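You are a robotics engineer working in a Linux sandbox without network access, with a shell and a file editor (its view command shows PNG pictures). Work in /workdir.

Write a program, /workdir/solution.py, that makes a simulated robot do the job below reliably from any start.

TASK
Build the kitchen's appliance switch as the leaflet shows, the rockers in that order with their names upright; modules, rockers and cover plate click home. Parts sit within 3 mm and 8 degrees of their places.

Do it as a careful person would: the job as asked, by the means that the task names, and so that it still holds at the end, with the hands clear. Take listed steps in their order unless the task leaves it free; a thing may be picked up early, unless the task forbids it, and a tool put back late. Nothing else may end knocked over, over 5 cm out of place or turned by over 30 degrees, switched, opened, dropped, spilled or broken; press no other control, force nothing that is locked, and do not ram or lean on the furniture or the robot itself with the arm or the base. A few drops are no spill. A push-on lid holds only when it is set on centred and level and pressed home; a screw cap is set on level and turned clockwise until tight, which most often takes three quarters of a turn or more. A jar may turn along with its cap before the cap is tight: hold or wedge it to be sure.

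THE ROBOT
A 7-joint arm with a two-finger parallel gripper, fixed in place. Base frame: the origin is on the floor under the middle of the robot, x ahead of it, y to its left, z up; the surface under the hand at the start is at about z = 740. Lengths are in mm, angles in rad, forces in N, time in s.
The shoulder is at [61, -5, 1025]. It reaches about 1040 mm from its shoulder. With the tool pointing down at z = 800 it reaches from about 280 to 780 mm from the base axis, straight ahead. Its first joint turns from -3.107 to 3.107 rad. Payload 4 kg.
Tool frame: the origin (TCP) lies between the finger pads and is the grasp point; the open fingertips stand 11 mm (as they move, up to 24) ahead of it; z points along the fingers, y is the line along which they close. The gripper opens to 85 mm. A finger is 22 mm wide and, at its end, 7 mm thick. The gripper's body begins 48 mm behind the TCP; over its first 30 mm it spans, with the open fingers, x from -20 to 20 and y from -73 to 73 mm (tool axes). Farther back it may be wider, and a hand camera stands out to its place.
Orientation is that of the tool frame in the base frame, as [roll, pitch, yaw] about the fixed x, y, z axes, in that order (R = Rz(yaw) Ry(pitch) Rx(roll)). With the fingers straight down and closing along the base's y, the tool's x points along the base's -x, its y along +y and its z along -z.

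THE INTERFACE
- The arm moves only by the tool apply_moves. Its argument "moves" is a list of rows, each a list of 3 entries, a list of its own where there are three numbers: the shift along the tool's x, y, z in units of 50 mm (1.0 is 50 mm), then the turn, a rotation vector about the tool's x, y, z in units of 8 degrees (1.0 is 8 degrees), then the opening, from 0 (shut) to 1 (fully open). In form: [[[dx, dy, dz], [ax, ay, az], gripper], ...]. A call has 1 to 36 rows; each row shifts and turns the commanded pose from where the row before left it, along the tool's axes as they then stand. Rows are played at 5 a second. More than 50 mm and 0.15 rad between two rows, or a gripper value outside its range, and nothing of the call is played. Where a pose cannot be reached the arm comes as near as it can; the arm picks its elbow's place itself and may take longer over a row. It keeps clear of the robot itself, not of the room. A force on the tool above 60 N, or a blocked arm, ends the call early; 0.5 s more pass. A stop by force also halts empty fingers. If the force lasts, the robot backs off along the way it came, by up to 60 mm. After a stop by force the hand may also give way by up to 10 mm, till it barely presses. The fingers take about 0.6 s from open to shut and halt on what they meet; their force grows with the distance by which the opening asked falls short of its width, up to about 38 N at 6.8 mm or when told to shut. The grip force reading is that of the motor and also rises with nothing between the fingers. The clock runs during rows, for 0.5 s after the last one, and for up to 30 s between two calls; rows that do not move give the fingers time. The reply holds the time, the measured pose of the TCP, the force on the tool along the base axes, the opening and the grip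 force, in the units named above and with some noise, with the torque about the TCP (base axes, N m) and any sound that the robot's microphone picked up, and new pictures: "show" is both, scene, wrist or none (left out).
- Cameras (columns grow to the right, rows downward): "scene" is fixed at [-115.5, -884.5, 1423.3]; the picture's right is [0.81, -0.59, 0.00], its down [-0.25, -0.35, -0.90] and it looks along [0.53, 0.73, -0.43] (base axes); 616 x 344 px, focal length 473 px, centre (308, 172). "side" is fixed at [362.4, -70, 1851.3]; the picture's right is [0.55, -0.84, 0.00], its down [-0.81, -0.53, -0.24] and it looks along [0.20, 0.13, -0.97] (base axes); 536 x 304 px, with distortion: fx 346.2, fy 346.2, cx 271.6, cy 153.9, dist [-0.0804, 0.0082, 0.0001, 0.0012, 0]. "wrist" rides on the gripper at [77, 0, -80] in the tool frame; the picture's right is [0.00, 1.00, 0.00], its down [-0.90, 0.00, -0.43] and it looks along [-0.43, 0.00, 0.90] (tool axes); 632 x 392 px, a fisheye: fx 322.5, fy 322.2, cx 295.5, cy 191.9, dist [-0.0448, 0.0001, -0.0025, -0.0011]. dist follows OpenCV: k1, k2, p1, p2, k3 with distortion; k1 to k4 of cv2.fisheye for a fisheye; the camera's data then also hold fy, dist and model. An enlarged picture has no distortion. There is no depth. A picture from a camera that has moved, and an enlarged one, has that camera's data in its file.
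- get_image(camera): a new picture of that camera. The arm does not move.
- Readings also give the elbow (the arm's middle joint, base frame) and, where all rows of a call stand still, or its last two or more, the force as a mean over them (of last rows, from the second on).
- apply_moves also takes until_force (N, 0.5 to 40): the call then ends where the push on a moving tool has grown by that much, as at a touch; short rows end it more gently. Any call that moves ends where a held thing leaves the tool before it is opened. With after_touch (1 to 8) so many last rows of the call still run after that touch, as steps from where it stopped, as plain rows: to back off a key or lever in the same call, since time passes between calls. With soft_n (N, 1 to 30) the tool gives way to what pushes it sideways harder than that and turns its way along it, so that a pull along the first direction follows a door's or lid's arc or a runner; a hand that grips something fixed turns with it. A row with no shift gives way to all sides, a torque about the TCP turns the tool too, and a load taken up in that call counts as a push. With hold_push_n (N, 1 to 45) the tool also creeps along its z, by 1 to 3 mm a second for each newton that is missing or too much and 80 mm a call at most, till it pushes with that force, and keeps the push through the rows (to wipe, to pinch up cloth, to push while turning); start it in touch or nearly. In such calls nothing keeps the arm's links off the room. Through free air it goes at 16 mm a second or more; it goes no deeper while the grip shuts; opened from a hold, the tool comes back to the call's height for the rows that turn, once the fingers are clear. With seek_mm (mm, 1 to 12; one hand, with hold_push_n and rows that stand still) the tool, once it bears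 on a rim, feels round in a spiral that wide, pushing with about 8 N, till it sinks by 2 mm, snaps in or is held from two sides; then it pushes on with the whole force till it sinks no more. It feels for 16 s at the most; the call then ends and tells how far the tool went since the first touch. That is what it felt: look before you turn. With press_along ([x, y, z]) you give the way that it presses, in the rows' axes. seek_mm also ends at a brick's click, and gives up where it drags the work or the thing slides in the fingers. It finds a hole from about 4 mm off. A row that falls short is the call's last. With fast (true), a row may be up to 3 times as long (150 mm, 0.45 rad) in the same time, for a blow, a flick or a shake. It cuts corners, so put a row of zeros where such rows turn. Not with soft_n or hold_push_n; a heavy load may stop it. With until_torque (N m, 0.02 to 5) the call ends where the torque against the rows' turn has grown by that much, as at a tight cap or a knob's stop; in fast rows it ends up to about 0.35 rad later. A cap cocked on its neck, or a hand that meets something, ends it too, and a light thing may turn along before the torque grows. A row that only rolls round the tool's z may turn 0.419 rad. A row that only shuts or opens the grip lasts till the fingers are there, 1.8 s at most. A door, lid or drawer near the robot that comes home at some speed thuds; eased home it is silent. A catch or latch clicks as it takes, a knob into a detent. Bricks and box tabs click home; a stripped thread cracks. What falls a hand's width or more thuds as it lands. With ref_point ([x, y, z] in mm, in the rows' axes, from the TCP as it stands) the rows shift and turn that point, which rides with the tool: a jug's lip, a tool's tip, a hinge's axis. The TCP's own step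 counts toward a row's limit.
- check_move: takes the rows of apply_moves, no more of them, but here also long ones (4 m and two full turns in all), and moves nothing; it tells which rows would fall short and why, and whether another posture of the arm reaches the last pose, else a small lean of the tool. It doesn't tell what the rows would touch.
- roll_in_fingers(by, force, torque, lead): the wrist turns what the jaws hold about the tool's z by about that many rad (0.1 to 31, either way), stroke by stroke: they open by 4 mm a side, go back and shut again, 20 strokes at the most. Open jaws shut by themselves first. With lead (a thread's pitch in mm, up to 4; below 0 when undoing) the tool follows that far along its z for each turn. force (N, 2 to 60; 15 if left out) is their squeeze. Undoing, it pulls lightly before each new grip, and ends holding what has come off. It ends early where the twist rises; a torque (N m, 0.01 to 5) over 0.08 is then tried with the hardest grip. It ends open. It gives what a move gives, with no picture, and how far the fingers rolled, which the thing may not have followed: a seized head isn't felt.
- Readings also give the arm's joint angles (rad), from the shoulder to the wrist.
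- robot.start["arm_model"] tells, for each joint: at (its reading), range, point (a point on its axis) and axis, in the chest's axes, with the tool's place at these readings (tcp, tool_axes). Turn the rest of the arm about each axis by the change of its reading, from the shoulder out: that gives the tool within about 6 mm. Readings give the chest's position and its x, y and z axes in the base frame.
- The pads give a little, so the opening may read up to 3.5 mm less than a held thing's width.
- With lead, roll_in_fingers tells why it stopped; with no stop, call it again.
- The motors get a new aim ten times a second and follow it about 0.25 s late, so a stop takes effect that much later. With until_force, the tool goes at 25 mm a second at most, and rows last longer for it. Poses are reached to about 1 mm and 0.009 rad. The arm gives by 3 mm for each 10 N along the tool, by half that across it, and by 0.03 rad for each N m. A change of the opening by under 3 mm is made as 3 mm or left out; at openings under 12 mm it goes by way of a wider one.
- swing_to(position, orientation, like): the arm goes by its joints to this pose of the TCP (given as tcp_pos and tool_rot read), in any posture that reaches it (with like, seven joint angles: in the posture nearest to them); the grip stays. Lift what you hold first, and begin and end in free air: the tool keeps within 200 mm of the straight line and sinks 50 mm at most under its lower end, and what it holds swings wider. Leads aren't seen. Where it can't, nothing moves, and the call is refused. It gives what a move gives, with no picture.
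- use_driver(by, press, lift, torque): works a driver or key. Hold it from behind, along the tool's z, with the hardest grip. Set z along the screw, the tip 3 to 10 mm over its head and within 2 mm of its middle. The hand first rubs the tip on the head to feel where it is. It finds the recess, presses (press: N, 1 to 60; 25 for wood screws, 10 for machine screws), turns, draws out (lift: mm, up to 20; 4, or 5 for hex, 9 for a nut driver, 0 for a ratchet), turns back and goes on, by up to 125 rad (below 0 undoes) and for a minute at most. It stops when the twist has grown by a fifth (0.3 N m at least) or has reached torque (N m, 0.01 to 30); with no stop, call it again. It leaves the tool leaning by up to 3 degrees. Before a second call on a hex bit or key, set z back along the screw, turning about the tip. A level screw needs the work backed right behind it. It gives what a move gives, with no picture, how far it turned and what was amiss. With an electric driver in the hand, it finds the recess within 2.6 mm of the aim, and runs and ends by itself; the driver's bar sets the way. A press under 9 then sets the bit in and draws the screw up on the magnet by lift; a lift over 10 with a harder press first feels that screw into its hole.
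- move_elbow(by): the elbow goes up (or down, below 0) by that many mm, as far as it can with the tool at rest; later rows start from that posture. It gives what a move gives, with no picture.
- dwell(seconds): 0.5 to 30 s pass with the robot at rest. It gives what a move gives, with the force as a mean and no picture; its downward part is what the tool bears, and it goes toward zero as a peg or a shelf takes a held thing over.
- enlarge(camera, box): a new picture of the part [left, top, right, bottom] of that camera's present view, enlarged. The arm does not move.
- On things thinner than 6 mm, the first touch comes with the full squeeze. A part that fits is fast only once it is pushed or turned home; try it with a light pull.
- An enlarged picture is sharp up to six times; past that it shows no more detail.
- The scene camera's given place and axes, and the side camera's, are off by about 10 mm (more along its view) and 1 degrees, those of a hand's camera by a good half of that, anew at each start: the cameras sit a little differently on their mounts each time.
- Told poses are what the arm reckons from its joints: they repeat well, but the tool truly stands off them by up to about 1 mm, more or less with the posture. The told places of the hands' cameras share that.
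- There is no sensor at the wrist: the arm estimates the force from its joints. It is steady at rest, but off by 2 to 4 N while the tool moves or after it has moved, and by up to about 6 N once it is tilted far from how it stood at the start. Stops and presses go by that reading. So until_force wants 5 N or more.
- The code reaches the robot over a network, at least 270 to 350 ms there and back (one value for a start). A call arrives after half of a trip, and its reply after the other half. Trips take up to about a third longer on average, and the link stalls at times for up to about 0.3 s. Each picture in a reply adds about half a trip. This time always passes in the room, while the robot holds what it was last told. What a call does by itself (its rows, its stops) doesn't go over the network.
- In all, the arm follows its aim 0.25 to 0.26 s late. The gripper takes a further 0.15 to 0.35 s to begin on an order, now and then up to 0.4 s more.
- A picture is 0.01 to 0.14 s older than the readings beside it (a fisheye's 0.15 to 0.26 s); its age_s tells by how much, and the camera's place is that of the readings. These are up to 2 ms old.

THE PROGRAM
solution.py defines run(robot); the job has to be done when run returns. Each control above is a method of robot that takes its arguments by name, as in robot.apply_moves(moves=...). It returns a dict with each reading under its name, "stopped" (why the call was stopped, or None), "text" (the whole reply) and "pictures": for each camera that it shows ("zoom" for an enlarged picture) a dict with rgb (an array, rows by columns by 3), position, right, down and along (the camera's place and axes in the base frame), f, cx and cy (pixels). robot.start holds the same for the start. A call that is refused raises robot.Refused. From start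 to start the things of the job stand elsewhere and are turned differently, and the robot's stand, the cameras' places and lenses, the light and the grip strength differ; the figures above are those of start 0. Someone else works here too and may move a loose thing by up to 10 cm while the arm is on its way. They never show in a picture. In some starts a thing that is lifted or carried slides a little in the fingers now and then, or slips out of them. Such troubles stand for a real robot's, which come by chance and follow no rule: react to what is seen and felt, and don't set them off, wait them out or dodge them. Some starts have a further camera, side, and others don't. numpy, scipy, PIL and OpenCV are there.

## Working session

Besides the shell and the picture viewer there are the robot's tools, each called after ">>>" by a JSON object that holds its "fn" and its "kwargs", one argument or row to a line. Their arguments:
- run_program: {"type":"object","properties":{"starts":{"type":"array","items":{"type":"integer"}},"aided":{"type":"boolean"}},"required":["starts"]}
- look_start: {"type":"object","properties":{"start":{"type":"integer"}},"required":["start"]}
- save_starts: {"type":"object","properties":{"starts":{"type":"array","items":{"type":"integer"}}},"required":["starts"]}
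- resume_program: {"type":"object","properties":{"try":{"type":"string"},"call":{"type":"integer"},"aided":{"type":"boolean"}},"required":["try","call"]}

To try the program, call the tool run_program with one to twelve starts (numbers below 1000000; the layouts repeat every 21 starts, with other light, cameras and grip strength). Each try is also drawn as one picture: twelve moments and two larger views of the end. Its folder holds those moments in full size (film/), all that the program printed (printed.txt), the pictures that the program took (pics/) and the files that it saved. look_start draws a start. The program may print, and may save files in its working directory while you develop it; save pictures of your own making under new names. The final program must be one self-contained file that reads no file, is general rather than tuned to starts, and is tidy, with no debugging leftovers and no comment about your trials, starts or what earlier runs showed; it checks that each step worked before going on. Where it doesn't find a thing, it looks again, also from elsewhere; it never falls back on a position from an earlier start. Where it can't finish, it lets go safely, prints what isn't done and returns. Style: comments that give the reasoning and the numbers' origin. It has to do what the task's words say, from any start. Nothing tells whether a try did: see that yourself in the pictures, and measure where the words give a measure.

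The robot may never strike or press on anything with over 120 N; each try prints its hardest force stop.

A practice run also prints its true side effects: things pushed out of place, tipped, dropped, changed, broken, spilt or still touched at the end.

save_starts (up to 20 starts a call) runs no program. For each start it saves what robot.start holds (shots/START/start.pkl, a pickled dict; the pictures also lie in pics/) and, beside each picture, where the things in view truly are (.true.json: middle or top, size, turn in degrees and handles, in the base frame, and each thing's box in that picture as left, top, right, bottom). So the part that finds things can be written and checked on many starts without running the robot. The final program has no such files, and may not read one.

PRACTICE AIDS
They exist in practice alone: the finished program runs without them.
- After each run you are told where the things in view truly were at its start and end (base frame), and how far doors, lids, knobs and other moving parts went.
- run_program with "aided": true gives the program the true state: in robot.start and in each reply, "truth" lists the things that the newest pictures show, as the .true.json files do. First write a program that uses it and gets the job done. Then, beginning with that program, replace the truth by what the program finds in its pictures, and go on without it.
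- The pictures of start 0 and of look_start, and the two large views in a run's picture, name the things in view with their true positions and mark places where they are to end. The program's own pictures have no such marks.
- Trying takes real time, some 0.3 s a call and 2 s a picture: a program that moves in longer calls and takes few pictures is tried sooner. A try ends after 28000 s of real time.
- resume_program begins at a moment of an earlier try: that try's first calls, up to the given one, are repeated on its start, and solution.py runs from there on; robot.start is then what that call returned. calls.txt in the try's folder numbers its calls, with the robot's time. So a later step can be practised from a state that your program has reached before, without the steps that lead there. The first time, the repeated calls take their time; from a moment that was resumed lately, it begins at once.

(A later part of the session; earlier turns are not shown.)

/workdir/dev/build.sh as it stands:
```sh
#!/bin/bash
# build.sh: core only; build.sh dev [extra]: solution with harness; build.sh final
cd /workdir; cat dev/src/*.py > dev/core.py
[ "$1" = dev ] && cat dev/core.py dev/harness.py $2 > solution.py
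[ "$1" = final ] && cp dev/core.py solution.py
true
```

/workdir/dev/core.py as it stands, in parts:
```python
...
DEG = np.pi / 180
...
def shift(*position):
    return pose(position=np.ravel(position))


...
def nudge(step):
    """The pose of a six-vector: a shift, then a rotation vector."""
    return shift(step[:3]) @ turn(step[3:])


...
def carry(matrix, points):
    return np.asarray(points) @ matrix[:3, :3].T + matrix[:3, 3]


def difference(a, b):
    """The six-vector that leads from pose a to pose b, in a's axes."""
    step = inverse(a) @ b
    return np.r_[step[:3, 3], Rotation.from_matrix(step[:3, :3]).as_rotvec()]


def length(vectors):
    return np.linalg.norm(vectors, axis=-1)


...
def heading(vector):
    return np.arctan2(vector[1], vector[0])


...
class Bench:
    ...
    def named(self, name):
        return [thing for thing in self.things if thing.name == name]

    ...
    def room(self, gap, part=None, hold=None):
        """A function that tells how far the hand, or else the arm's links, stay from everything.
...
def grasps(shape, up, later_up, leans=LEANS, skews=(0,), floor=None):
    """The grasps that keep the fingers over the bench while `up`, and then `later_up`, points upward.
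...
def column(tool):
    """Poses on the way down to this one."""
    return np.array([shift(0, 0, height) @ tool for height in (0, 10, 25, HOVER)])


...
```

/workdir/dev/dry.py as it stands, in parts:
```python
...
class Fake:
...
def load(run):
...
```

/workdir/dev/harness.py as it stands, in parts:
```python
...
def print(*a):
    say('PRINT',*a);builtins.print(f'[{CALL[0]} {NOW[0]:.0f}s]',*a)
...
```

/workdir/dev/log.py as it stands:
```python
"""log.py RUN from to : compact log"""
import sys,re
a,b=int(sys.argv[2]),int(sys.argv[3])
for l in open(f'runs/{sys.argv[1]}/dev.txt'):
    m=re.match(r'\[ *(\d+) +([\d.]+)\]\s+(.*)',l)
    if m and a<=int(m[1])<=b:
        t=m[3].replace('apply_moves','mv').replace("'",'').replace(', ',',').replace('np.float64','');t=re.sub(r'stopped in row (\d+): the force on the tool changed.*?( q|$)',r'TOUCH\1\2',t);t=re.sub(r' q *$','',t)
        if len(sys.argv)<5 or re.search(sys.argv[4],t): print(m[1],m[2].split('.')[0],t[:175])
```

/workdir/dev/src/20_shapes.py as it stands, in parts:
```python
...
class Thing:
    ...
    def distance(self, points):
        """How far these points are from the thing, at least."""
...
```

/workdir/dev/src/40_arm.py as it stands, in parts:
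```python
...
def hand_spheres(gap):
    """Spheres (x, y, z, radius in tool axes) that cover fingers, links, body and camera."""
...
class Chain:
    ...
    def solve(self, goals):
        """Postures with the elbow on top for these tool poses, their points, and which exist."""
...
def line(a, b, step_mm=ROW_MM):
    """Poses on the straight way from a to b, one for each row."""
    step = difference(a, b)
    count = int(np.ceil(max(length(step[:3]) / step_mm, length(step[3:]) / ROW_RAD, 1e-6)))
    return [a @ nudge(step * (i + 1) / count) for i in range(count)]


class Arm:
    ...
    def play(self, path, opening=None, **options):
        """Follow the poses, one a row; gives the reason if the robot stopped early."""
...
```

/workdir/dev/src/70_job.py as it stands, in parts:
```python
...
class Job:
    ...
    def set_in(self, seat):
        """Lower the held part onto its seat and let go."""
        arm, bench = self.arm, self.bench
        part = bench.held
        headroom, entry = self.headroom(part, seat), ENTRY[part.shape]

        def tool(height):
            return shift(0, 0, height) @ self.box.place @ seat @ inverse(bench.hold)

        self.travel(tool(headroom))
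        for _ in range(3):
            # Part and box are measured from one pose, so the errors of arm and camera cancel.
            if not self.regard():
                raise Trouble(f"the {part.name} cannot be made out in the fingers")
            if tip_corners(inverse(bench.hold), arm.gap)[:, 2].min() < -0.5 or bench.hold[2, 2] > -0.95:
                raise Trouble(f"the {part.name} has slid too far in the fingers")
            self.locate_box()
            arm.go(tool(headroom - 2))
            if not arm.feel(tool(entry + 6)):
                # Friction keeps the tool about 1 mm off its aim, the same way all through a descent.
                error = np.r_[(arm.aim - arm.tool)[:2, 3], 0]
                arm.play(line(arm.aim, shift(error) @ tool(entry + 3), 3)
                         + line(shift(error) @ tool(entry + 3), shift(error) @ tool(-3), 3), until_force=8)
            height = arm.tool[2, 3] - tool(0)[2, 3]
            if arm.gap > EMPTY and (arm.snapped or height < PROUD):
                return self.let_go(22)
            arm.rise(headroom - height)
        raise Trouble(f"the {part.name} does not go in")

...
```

```bash
cd /workdir; python3 - <<'E'
def sub(f,a,b,n=1):
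    s=open(f).read();assert s.count(a)>=1,(f,a);open(f,'w').write(s.replace(a,b) if n==0 else s.replace(a,b,n))
f='dev/src/70_job.py'
sub(f,"""                error = np.r_[(arm.aim - arm.tool)[:2, 3], 0]
                arm.play(line(arm.aim, shift(error) @ tool(entry + 3), 3)
                         + line(shift(error) @ tool(entry + 3), shift(error) @ tool(-3), 3), until_force=8)
""","""                offset = nudge(difference(arm.tool, arm.aim) * [1, 1, 0, 0.5, 0.5, 0.5])
                above, below = tool(entry + 3) @ offset, tool(-3) @ offset
                arm.play(line(arm.aim, above, 3) + line(above, below, 3), until_force=8)
""")
E
dev/build.sh dev; cat > dev/t_one.py <<'E'
import sys;sys.path.insert(0,'dev')
from dry import *
st,th=load('runs/009_start6');r=Fake(st);j=Job(r);b=j.bench;b.things=th;j.box=b.named('box')[0]
p=[t for t in th if t.name=='blue rocker'][0];L=b.named('leaflet')[0];res=[]
print('leaflet yaw',heading(L.place[:,0])/DEG,L.place[:3,3])
for g in grasps(p.shape,p.up,p.up,leans=DEG*np.r_[35:64:4,-35:-64:-4],skews=DEG*np.r_[-45:46:3]):
    T=column(p.place@g.tool);w=T[:,:3,3]-310*T[:,:3,2]-j.chain.points[1]
    if length(w).max()>745: continue
    q,sk,met=j.chain.solve(T)
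    if not met.all(): continue
    S=hand_spheres(g.opening);c=carry(T[0],S[:,:3]);d=L.distance(c)-S[:,3];room=b.room(g.opening)
    res.append((room(T,None).min().round(1),d.min().round(1),S[d.argmin()].round().tolist(),round(np.degrees(np.arccos(-T[0,2,2]))),'xyz'[np.abs(g.tool[:3,1]).argmax()],round(g.skew/DEG),g.opening,length(w).max().round(),q[0].round(2).tolist()))
for x in sorted(res)[::-1][:8]: print(*x)
E
python3 dev/t_one.py
```

```text
leaflet yaw -89.0908196598768 [819.49261497  67.19508607 734.7351964 ]
5.6 9.6 [6.0, -51.0, -30.0, 10.0] 59 x -45 51 723.0 [-0.5, 1.61, -0.32, 0.27, -0.77, 0.86, 1.5]
5.5 9.5 [6.0, -51.0, -30.0, 10.0] 59 y 45 51 724.0 [-0.5, 1.61, -0.32, 0.26, -0.76, 0.87, 1.49]
2.5 9.1 [6.0, -48.0, -29.0, 10.0] 59 y 42 45 712.0 [-0.52, 1.55, -0.36, 0.44, -0.79, 0.73, 1.55]
2.5 8.3 [6.0, -48.0, -29.0, 10.0] 55 y 42 45 718.0 [-0.49, 1.54, -0.3, 0.37, -0.71, 0.78, 1.41]
2.5 7.4 [6.0, -48.0, -29.0, 10.0] 51 y 42 45 724.0 [-0.45, 1.56, -0.24, 0.25, -0.62, 0.86, 1.26]
2.5 6.5 [6.0, -48.0, -29.0, 10.0] 59 y 39 45 701.0 [-0.53, 1.5, -0.4, 0.56, -0.81, 0.62, 1.59]
2.4 12.2 [6.0, -48.0, -29.0, 10.0] 59 x -45 44 723.0 [-0.5, 1.61, -0.32, 0.27, -0.77, 0.86, 1.5]
2.3 6.3 [6.0, -52.0, -30.0, 10.0] 59 y 42 52 712.0 [-0.52, 1.55, -0.36, 0.44, -0.79, 0.73, 1.55]
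```

>>> {"fn": "run_program", "kwargs": {
  "starts": [1,2,3,4]
}}

```text
start 1: the program ran to its end; ended at 943 s after 517 calls; force stops 0; side effects: none; picture: runs/011_start1/film.png
truly, at the start (base frame, mm): grid frame middle [819.0, -1.0, 744.0], turned -94.0 degrees; switch module middle [460.0, 76.0, 752.0], turned 40.0 degrees; switch module middle [544.0, -92.0, 752.0], turned -123.0 degrees; switch module middle [486.0, 318.0, 752.0], turned 81.0 degrees; switch module middle [558.0, -11.0, 752.0], turned -29.0 degrees; switch module middle [481.0, 158.0, 752.0], turned 36.0 degrees; red hob rocker middle [523.0, 419.0, 746.0], turned -10.0 degrees; orange oven rocker middle [468.0, 528.0, 746.0], turned -34.0 degrees; blue fridge rocker middle [742.0, 286.0, 746.0], turned -155.0 degrees; green washer rocker middle [285.0, 548.0, 746.0], turned -25.0 degrees; yellow hood rocker middle [475.0, 599.0, 746.0], turned 86.0 degrees; steel cover plate middle [697.0, 525.0, 750.0], turned -80.0 degrees; appliance switch leaflet middle [308.0, 251.0, 873.0], turned 91.0 degrees
truly, at the end (base frame, mm): grid frame middle [600.0, 271.0, 796.0], turned -90.0 degrees; switch module middle [600.0, 271.0, 794.0], turned 90.0 degrees; switch module middle [600.0, 321.0, 794.0], turned -90.0 degrees; switch module middle [600.0, 246.0, 794.0], turned 90.0 degrees; switch module middle [600.0, 296.0, 794.0], turned -90.0 degrees; switch module middle [600.0, 221.0, 794.0], turned -90.0 degrees; red hob rocker middle [600.0, 221.0, 815.0], turned 90.0 degrees; orange oven rocker middle [600.0, 246.0, 815.0], turned 90.0 degrees; blue fridge rocker middle [600.0, 271.0, 815.0], turned 90.0 degrees; green washer rocker middle [600.0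, 296.0, 815.0], turned 90.0 degrees; yellow hood rocker middle [600.0, 321.0, 815.0], turned 90.0 degrees; steel cover plate middle [600.0, 270.0, 802.0], turned -90.0 degrees; appliance switch leaflet middle [308.0, 251.0, 873.0], turned 91.0 degrees
[517 941s] The switch is built.
calls 517 t 941.3 cpu 95

start 2: the program ran to its end; ended at 813 s after 423 calls; force stops 0; side effects: none; picture: runs/011_start2/film.png
truly, at the start (base frame, mm): grid frame middle [95.0, -584.0, 744.0], turned 40.0 degrees; switch module middle [557.0, -602.0, 752.0], turned 28.0 degrees; switch module middle [416.0, -641.0, 752.0], turned 24.0 degrees; switch module middle [355.0, -576.0, 752.0], turned 40.0 degrees; switch module middle [535.0, -695.0, 752.0], turned 126.0 degrees; switch module middle [373.0, -510.0, 752.0], turned 21.0 degrees; red hob rocker middle [634.0, -137.0, 746.0], turned 173.0 degrees; orange oven rocker middle [457.0, -355.0, 746.0], turned -37.0 degrees; blue fridge rocker middle [613.0, -277.0, 746.0], turned 112.0 degrees; green washer rocker middle [696.0, -31.0, 746.0], turned 132.0 degrees; yellow hood rocker middle [646.0, -333.0, 746.0], turned 152.0 degrees; steel cover plate middle [753.0, -450.0, 750.0], turned 129.0 degrees; appliance switch leaflet middle [309.0, -294.0, 873.0], turned 48.0 degrees
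truly, at the end (base frame, mm): grid frame middle [544.0, -446.0, 796.0], turned 45.0 degrees; switch module middle [509.0, -482.0, 794.0], turned 45.0 degrees; switch module middle [562.0, -429.0, 794.0], turned 45.0 degrees; switch module middle [544.0, -446.0, 794.0], turned 45.0 degrees; switch module middle [580.0, -411.0, 794.0], turned 45.0 degrees; switch module middle [527.0, -464.0, 794.0], turned 45.0 degrees; red hob rocker middle [509.0, -482.0, 815.0], turned 45.0 degrees; orange oven rocker middle [527.0, -464.0, 815.0], turned 45.0 degrees; blue fridge rocker middle [544.0, -446.0, 815.0], turned 45.0 degrees; green washer rocker middle [562.0, -429.0, 815.0], turned 45.0 degrees; yellow hood rocker middle [580.0, -411.0, 815.0], turned 45.0 degrees; steel cover plate middle [544.0, -446.0, 802.0], turned 45.0 degrees; appliance switch leaflet middle [309.0, -294.0, 873.0], turned 48.0 degrees
[423 811s] The switch is built.
calls 423 t 811.1 cpu 85

start 3: the program ran to its end; ended at 957 s after 529 calls; force stops 0; side effects: none; picture: runs/011_start3/film.png
truly, at the start (base frame, mm): grid frame middle [465.0, 97.0, 744.0], turned -97.0 degrees; switch module middle [750.0, 482.0, 752.0], turned 137.0 degrees; switch module middle [694.0, 213.0, 752.0], turned -152.0 degrees; switch module middle [779.0, 147.0, 752.0], turned 166.0 degrees; switch module middle [607.0, 266.0, 752.0], turned 18.0 degrees; switch module middle [748.0, 14.0, 752.0], turned -157.0 degrees; red hob rocker middle [781.0, -204.0, 746.0], turned 124.0 degrees; orange oven rocker middle [693.0, -330.0, 746.0], turned -106.0 degrees; blue fridge rocker middle [732.0, -114.0, 746.0], turned -88.0 degrees; green washer rocker middle [636.0,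 -180.0, 746.0], turned 115.0 degrees; yellow hood rocker middle [498.0, -95.0, 746.0], turned 49.0 degrees; steel cover plate middle [476.0, -210.0, 750.0], turned -5.0 degrees
truly, at the end (base frame, mm): grid frame middle [650.0, 30.0, 796.0], turned -90.0 degrees; switch module middle [650.0, -20.0, 794.0], turned -90.0 degrees; switch module middle [650.0, 5.0, 794.0], turned 90.0 degrees; switch module middle [650.0, 80.0, 794.0], turned 90.0 degrees; switch module middle [650.0, 30.0, 794.0], turned -90.0 degrees; switch module middle [650.0, 55.0, 794.0], turned 90.0 degrees; red hob rocker middle [650.0, 80.0, 815.0], turned -90.0 degrees; orange oven rocker middle [650.0, 55.0, 815.0], turned -90.0 degrees; blue fridge rocker middle [650.0, 30.0, 815.0], turned -90.0 degrees; green washer rocker middle [650.0, 5.0, 815.0], turned -90.0 degrees; yellow hood rocker middle [650.0, -20.0, 815.0], turned -90.0 degrees; steel cover plate middle [650.0, 30.0, 802.0], turned 90.0 degrees; appliance switch leaflet middle [925.0, 89.0, 873.0], turned -88.0 degrees
[173 320s] Trying again: the arm did not get there (stopped in row 5: the held thing left the tool; the commanded pose is now the measured one).
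[201 374s] Trying again: the module has slid too far in the fingers.
[529 956s] Not done: blue rocker.
calls 529 t 955.5 cpu 97

start 4: the program ran to its end; ended at 1171 s after 792 calls; force stops 0; side effects: none; picture: runs/011_start4/film.png
truly, at the start (base frame, mm): grid frame middle [536.0, 223.0, 744.0], turned 12.0 degrees; switch module middle [746.0, 156.0, 752.0], turned 172.0 degrees; switch module middle [518.0, 320.0, 752.0], turned 11.0 degrees; switch module middle [506.0, 488.0, 752.0], turned 103.0 degrees; switch module middle [731.0, 351.0, 752.0], turned 74.0 degrees; switch module middle [619.0, 406.0, 752.0], turned 130.0 degrees; red hob rocker middle [759.0, 82.0, 746.0], turned -88.0 degrees; orange oven rocker middle [670.0, -110.0, 746.0], turned -139.0 degrees; blue fridge rocker middle [863.0, -296.0, 746.0], turned 86.0 degrees; green washer rocker middle [791.0, -152.0, 746.0], turned -52.0 degrees; yellow hood rocker middle [751.0, -5.0, 746.0], turned -153.0 degrees; steel cover plate middle [440.0, 58.0, 750.0], turned 18.0 degrees
truly, at the end (base frame, mm): grid frame middle [650.0, 80.0, 796.0], turned -90.0 degrees; switch module middle [560.0, -121.0, 752.0], turned 140.0 degrees; switch module middle [518.0, 320.0, 752.0], turned 11.0 degrees; switch module middle [506.0, 488.0, 752.0], turned 103.0 degrees; switch module middle [731.0, 351.0, 752.0], turned 74.0 degrees; switch module middle [619.0, 406.0, 752.0], turned 130.0 degrees; red hob rocker middle [759.0, 82.0, 746.0], turned -88.0 degrees; orange oven rocker middle [670.0, -110.0, 746.0], turned -139.0 degrees; blue fridge rocker middle [863.0, -296.0, 746.0], turned 86.0 degrees; green washer rocker middle [791.0, -152.0, 746.0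], turned -52.0 degrees; yellow hood rocker middle [751.0, -5.0, 746.0], turned -153.0 degrees; steel cover plate middle [440.0, 58.0, 750.0], turned 18.0 degrees; appliance switch leaflet middle [938.0, 103.0, 873.0], turned -92.0 degrees
[154 273s] Trying again: the module will not stand where it can be taken.
[245 399s] Trying again: the module will not stand where it can be taken.
[336 527s] Trying again: the module will not stand where it can be taken.
[427 653s] Trying again: the module will not stand where it can be taken.
[518 781s] Trying again: the module will not stand where it can be taken.
[609 910s] Trying again: the module will not stand where it can be taken.
[700 1038s] Trying again: the module will not stand where it can be taken.
[791 1169s] Trying again: the module will not stand where it can be taken.
[792 1171s] Giving up: the module could not be mounted.
[792 1171s] Not done: modules, rockers, cover.
calls 792 t 1170.9 cpu 191
```

```bash
cd /workdir; python3 dev/log.py 011_start4 60 112 "reloc|track|> |recog" | cut -c1-120;  grep -h leaflet runs/009_start*/dev.txt | cut -c1-110 | sed 's/leaflet//;s/, /,/g' | awk '{print $(NF-2),$(NF-1)}' | paste - - | head -14
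```

```text
64 138 track frame True moved [-0.01,-0.19,0.55] [-0.7,0.2,-0.0] 0.7 0.55
64 138 > mount [module]
64 138 relocation module (cost,(0.2),w,42.0,lean,0) 0.48
64 138 > take [module]
66 144 scan 13 -> 13 0.3
67 144 track module True moved [-0.24,-0.62,-0.89] [-0.1,0.2,0.0] 0.77 0.45
71 153 > park []
72 153 track module True moved [-0.14,0.12,1.36] [-0.6,0.2,-0.2] 0.76 0.4
74 160 track module True moved [0.21,0.19,0.89] [-0.1,-0.3,0.2] 0.75 0.4
79 167 track module True moved [0.12,-0.74,-0.82] [-0.0,-0.2,0.0] 0.79 0.42
79 167 relocation module (cost,(0.2),w,42.0,lean,0) 1.11
79 167 > take [module]
81 170 scan 13 -> 13 0.24
82 170 track module True moved [-0.12,-0.01,-0.22] [-0.0,-0.2,0.0] 0.81 0.37
86 178 > park []
87 178 track module True moved [-0.55,0.55,0.4] [-0.7,0.1,-0.2] 0.74 0.4
89 181 track module True moved [0.41,-0.16,0.4] [-0.0,0.1,-0.0] 0.8 0.38
94 188 track module True moved [0.08,0.23,1.1] [-0.1,-0.3,0.1] 0.81 0.4
94 188 relocation module (cost,(0.2),w,42.0,lean,0) 1.08
94 188 > take [module]
96 191 scan 13 -> 13 0.23
97 191 track module True moved [0.07,-0.03,-0.31] [-0.0,-0.2,0.0] 0.81 0.41
101 200 > park []
102 200 track module True moved [-0.72,0.38,0.74] [-0.4,0.0,-0.1] 0.75 0.42
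104 202 track module True moved [0.56,0.34,0.47] [-0.1,-0.1,0.1] 0.73 0.43
109 209 track module True moved [0.13,0.55,0.35] [0.3,-0.0,0.0] 0.81 0.39
109 209 relocation module (cost,(0.19),w,42.0,lean,0) 1.06
109 209 > take [module]
111 212 scan 13 -> 13 0.24
112 212 track module True moved [-0.19,0.07,0.08] [0.1,-0.2,0.0] 0.8 0.41
[] 0.7	[] 0.55
[] 0.45	[[840.8,10.1,733.0,-0.0,0.0,-87.4]] 0.94
[[840.8,10.1,733.0,-0.0,0.0,-87.4]] 0.39	[] 0.4
[] 0.4	[] None
[] 0.39	[] None
[[798.8,67.7,735.8,0.2,-0.0,-89.3]] 0.89	[[798.8,67.7,735.8,0.2,-0.0,-89.3]] 0.31
[] 0.0	[[391.8,-352.8,740.5,0.1,-0.1,48.4]] 0.94
[[391.8,-352.8,740.5,0.1,-0.1,48.4]] 0.45	[[391.8,-352.8,740.5,0.1,-0.1,48.4]] 0.0
[[831.3,83.2,736.7,0.0,-0.0,-88.2]] 0.99	[[831.3,83.2,736.7,0.0,-0.0,-88.2]] 0.62
[[843.6,115.4,739.3,-0.0,0.0,-92.1]] 0.92	[[843.6,115.4,739.3,-0.0,0.0,-92.1]] 0.6
[[788.6,-33.5,745.4,0.0,0.0,-89.8]] 0.99	[[788.6,-33.5,745.4,0.0,0.0,-89.8]] 0.62
[] 0.65	[] 0.43
[] None	[] None
[] 0.4	[] 0.48
```

```bash
cd /workdir && ls && ls dev dev/src && wc -l dev/src/*.py && cat dev/build.sh && cat dev/src/10_base.py dev/src/20_shapes.py
```

```text
dev
pics
runs
shots
solution.py
start0
dev:
a.png
b.png
build.sh
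core.py
dims.pkl
dims.py
dims2.py
dry.py
exp0.py
exp1.py
handov.py
harness.py
ikstudy.py
log.py
meas.py
mont.py
ov.py
ov_scene_0.png
ov_scene_12.png
ov_side_0.png
ov_side_12.png
ov_wrist_0.png
ov_wrist_12.png
pads.py
replay.py
src
sweep_exp.py
t_fg.py
t_hand.py
t_leaf.py
t_lean.py
t_one.py
t_reach.py
t_track.py
t_track2.py
t_track3.py
tracks_010_start0.pkl
tracks_010_start1.pkl
v6.py
why.py
x_survey.py

dev/src:
10_base.py
20_shapes.py
30_view.py
40_arm.py
50_bench.py
60_grasp.py
70_job.py
   96 dev/src/10_base.py
  175 dev/src/20_shapes.py
  185 dev/src/30_view.py
  254 dev/src/40_arm.py
  301 dev/src/50_bench.py
   80 dev/src/60_grasp.py
  457 dev/src/70_job.py
 1548 total
#!/bin/bash
# build.sh: core only; build.sh dev [extra]: solution with harness; build.sh final
cd /workdir; cat dev/src/*.py > dev/core.py
[ "$1" = dev ] && cat dev/core.py dev/harness.py $2 > solution.py
[ "$1" = final ] && cp dev/core.py solution.py
true
"""Build the five-gang appliance switch that the leaflet shows.

The hand camera finds every part by fitting its known outline to enlarged
pictures. A part that lies on its side, or too far out for a hand that points
straight down, is first set upright on a free spot. Each part is then taken
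from above, measured again in the fingers over its seat, set in and pressed
until it snaps. Lengths are in mm, angles in rad, forces in N; a pose is a
4 x 4 matrix in the robot's base frame unless its name says otherwise.
"""
import itertools
from functools import cached_property

import cv2
import numpy as np
from scipy import ndimage
from scipy.optimize import least_squares, linear_sum_assignment
from scipy.spatial import ConvexHull
from scipy.spatial.transform import Rotation

DEG = np.pi / 180
X, Y, Z = np.eye(3)


class Trouble(Exception):
    """A step did not work; the caller may look again and try otherwise."""


# ---------------------------------------------------------------- geometry

def pose(rotation=np.eye(3), position=(0, 0, 0)):
    matrix = np.eye(4)
    matrix[:3, :3], matrix[:3, 3] = rotation, position
    return matrix


def shift(*position):
    return pose(position=np.ravel(position))


def turn(vector):
    return pose(Rotation.from_rotvec(vector).as_matrix())


def nudge(step):
    """The pose of a six-vector: a shift, then a rotation vector."""
    return shift(step[:3]) @ turn(step[3:])


def inverse(matrix):
    return pose(matrix[:3, :3].T, -matrix[:3, :3].T @ matrix[:3, 3])


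def carry(matrix, points):
    return np.asarray(points) @ matrix[:3, :3].T + matrix[:3, 3]


def difference(a, b):
    """The six-vector that leads from pose a to pose b, in a's axes."""
    step = inverse(a) @ b
    return np.r_[step[:3, 3], Rotation.from_matrix(step[:3, :3]).as_rotvec()]


def length(vectors):
    return np.linalg.norm(vectors, axis=-1)


def unit(vectors):
    return vectors / np.maximum(length(vectors), 1e-9)[..., None]


def wrap(angle):
    return (angle + np.pi) % (2 * np.pi) - np.pi


def heading(vector):
    return np.arctan2(vector[1], vector[0])


def swing(a, b):
    """The shortest rotation vector that takes unit vector a to unit vector b."""
    axis = np.cross(a, b)
    if length(axis) < 1e-9 and a @ b < 0:
        return np.pi * unit(np.cross(a, a[[1, 2, 0]] + [0.1, 0, 0]))
    return unit(axis) * np.arctan2(length(axis), a @ b)


def ring(half_x, half_y, z, x=0.0, y=0.0):
    """The corners of a level rectangle."""
    return np.array([[x + i * half_x, y + j * half_y, z]
                     for i, j in ((-1, -1), (1, -1), (1, 1), (-1, 1))], float)


def block(x0, x1, y0, y1, z0, z1):
    return np.array(list(itertools.product((x0, x1), (y0, y1), (z0, z1))), float)


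# ---------------------------------------------------------------- the things

def wires(*rings):
    """The edges round each ring of corners, and from each ring to the next."""
    rings = np.array(rings)
    around = np.stack([rings, np.roll(rings, -1, 1)], 2).reshape(-1, 2, 3)
    across = np.stack([rings[:-1], rings[1:]], 2).reshape(-1, 2, 3)
    return np.vstack([around, across])


def circle(radius, x, z):
    angles = np.arange(12) * 30 * DEG
    return wires(np.c_[x + radius * np.cos(angles), radius * np.sin(angles), np.full(12, z)])


def walls(outer_x, outer_y, inner_x, inner_y, z0, z1):
    """Four blocks round a rectangular opening."""
    half = [block(-outer_x, outer_x, inner_y, outer_y, z0, z1),
            block(inner_x, outer_x, -outer_y, outer_y, z0, z1)]
    return half + [corners * [-1, -1, 1] for corners in half]


def faces(corners):
    """The planes (outward normal, offset) that bound a convex solid."""
    return np.unique(ConvexHull(corners).equations.round(6), axis=0)


def hidden(points, eye, solids, depth=1.0):
    """Whether a solid lies on the line from the eye, up to `depth` times the way to each point."""
    result = np.zeros(points.shape[:-1], bool)
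    for planes in solids:
        # The solid counts as 0.1 mm smaller, so that it does not hide its own edges.
        height = eye @ planes[:, :3].T + planes[:, 3] + 0.1
        climb = (points - eye) @ planes[:, :3].T
        share = -height / np.where(np.abs(climb) < 1e-9, 1e-9, climb)
        result |= np.where(climb < -1e-9, share, 0).max(-1) < np.where(climb >= -1e-9, share, depth).min(-1)
    return result


class Shape:
    """A rigid thing: convex solids, the edges that a picture may show, and how to hold it.

    A grip is (middle, closing axis, width, half size of the faces that the pads meet).
    A mark tells front from back: a point on it and a plain point to either side.
    """

    def __init__(self, name, solids, edges, grips=(), mark=None):
        self.name, self.solids, self.grips, self.mark = name, solids, grips, mark
        self.planes = [faces(corners) for corners in solids]
        self.corners = np.vstack(solids)
        low, high = self.corners.min(0), self.corners.max(0)
        self.middle, self.radius = (low + high) / 2, length(high - low) / 2
        self.edges = edges = np.vstack(edges)
        spans = edges[:, 1] - edges[:, 0]
        self.step = 1.3 + self.radius / 25      # between edge points, and between the places of a search
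        counts = np.ceil(length(spans) / self.step).astype(int)
        self.points = np.vstack([edge[0] + np.outer((np.arange(count) + 0.5) / count, span)
                                 for edge, span, count in zip(edges, spans, counts)])
        self.directions = np.repeat(unit(spans), counts, 0)
        # Points in and closely round the thing: there a picture shows either it or the table.
        rim = 4 + self.radius / 10
        self.cloud = np.random.default_rng(0).uniform(low - rim, high + rim, (250, 3))
        # A loose part may lie on any side, upright first; the long ones do not stand on end.
        sides = [side for side in (-Z, Z, X, -X, Y, -Y) if abs(side @ (high - low)) < 60] if grips else [-Z]
        self.rests = [self.rest(side) for side in sides]

    def rest(self, side):
        """The pose of the thing as it lies with that side on the plane z = 0, over the origin."""
        planes = faces(self.corners - self.middle)
        lowest = planes[np.argmax(planes[:, :3] @ side / -planes[:, 3])]
        return shift(0, 0, -lowest[3]) @ turn(swing(lowest[:3], -Z)) @ shift(-self.middle)

    def joined(self, part, offset):
        """This shape with a part mounted on it."""
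        return Shape(self.name, self.solids + [carry(offset, corners) for corners in part.solids],
                     [self.edges, carry(offset, part.edges)])


# The kit's sizes, measured from close pictures. x runs along the row of five
# and y away from the reader; a part's origin is in the face that it is seated on.
PITCH = 25.0
WINDOWS = PITCH * np.arange(-2, 3)
ARROW = np.array([[0, -45, -40], [15, -33, -40], [-15, -33, -40]], float)

BOX = Shape(        # with its board; the origin is in the middle of the box's top
    "box",
    [block(-115, 115, -50, 50, -52, -40), block(-78, -72, -3, 3, 0, 7), block(72, 78, -3, 3, 0, 7),
     *walls(88, 29, 66, 23, -40, 0)],
    [wires(ring(115, 50, -52), ring(115, 50, -40)), wires(ring(88, 29, -40), ring(88, 29, 0)),
     wires(ring(66, 23, -40), ring(66, 23, 0)), wires(ARROW), circle(3, -75, 0), circle(3, 75, 0)],
    mark=np.array([[0, -39, -40], [-22, -39, -40], [22, -39, -40]], float))

FRAME = Shape(
    "frame",
    walls(84, 25, 60.8, 18.3, 0, 8) + [block(x + 10.8, x + 14.2, -19, 19, 0, 7.5) for x in WINDOWS[:4]],
    [wires(ring(84, 25, 0), ring(84, 25, 8)), circle(3.6, -75, 8), circle(3.6, 75, 8)]
    + [wires(ring(*size, x)) for x in WINDOWS for size in ((11.8, 19.3, 8), (10.8, 18.3, 7), (10.8, 18.3, 0))],
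    [((0, 0, 4), Y, 50.0, (84, 0, 4)), ((0, 0, 4), X, 28.4, (0, 18, 4))])

FLANGE = [ring(12, 21, 0), ring(12, 21, 8)]
BODY = [ring(10.5, 18, 0), ring(10.5, 18, -25.4), ring(8.9, 16.4, -27)]
NUB = [ring(6, 10, 8), ring(6, 10, 11.8), ring(4.8, 8.8, 13)]
MODULE = Shape(
    "module",
    [np.vstack(rings) for rings in (FLANGE, BODY, NUB)],
    [wires(*rings) for rings in (FLANGE, BODY, NUB)],
    [((0, 0, 4), Y, 42.0, (12, 0, 4)), ((0, 0, 4), X, 24.0, (0, 21, 4)), ((0, 0, -7), Z, 40.0, (5, 9, 0))])

CAP = [ring(11.5, 15, 0), ring(11.5, 15, 11), ring(10.5, 14, 12)]
NAME_BAR = ring(6, 1.5, 12, y=9)
ROCKER = Shape(
    "rocker",
    [np.vstack(CAP)],
    [wires(*CAP), wires(NAME_BAR), wires(ring(6.3, 10.3, 0))],
    [((0, 0, 6), Y, 30.0, (11, 0, 6)), ((0, 0, 6), X, 23.0, (0, 15, 6)), ((0, 0, 6), Z, 12.0, (10, 14, 0))],
    mark=np.array([[0, 9, 12], [-8.3, 9, 12], [8.3, 9, 12]]))

COVER = Shape(
    "cover",
    walls(88, 29, 62.5, 16, 17, 20) + walls(88, 29, 85, 26, 0, 17),
    [wires(ring(88, 29, 0), ring(88, 29, 20)), wires(ring(62.5, 16, 20)), wires(ring(85, 26, 0))],
    [((0, 0, 10), Y, 58.0, (88, 0, 10)), ((75, 0, 15), X, 25.5, (0, 16, 5)), ((-75, 0, 15), X, 25.5, (0, 16, 5))])

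# An A3 sheet that leans back on its foot plate; the origin is under the middle of its lower edge.
SHEET = shift(0, 0, 8) @ turn(60 * DEG * X)
PAGE = carry(SHEET, ring(210, 148.5, 0, y=148.5))
LEAFLET = Shape("leaflet", [np.vstack([PAGE, PAGE + [0, 4, 0], block(-210, 210, 0, 193, 0, 0)])], [wires(PAGE)])
# On the sheet: the middle of the row of rockers in the view 'from above', and its pitch.
PANEL, PANEL_PITCH = np.array([126.0, 62.0, 0.0]), 15.0


def fingertip(gap):
    """How far the tips stand ahead of the TCP: the fingers swing on links of 57 mm."""
    return np.sqrt(57.15 ** 2 - (gap / 2 - 5.6) ** 2) - 32.75


def finger_solids(gap):
    """What hides things from the hand camera: pads, their backs and the links, in tool axes."""
    tip, face = fingertip(gap), gap / 2
    half = [block(-11.5, 11.5, face - 0.3, face + 8, tip - 40, tip + 0.5),
            block(-9, 9, face + 6, face + 17, tip - 45, tip - 4),
            np.vstack([block(-16, 16, face - 2, face + 30, tip - 60, tip - 42), block(-20, 20, 5, 74, -95, -85)])]
    return half + [corners * [1, -1, 1] for corners in half]


class Thing:
    """Something on the bench or in the fingers."""

    def __init__(self, shape, place, name=None):
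        self.shape, self.place, self.name = shape, place, name or shape.name
        self.loose = bool(shape.grips)

    @property
    def middle(self):
        return carry(self.place, self.shape.middle)

    @property
    def up(self):
        """The upward direction in the thing's own axes."""
        return self.place[2, :3]

    @property
    def solids(self):
        return [carry(self.place, corners) for corners in self.shape.solids]

    def distance(self, points):
        """How far these points are from the thing, at least."""
        local = carry(inverse(self.place), points)
        result = length(local - self.shape.middle) - self.shape.radius
        near = result < 100
        exact = np.min([(local[near] @ planes[:, :3].T + planes[:, 3]).max(-1) for planes in self.shape.planes], 0)
        result[near] = np.maximum(result[near], exact)
        return result
```

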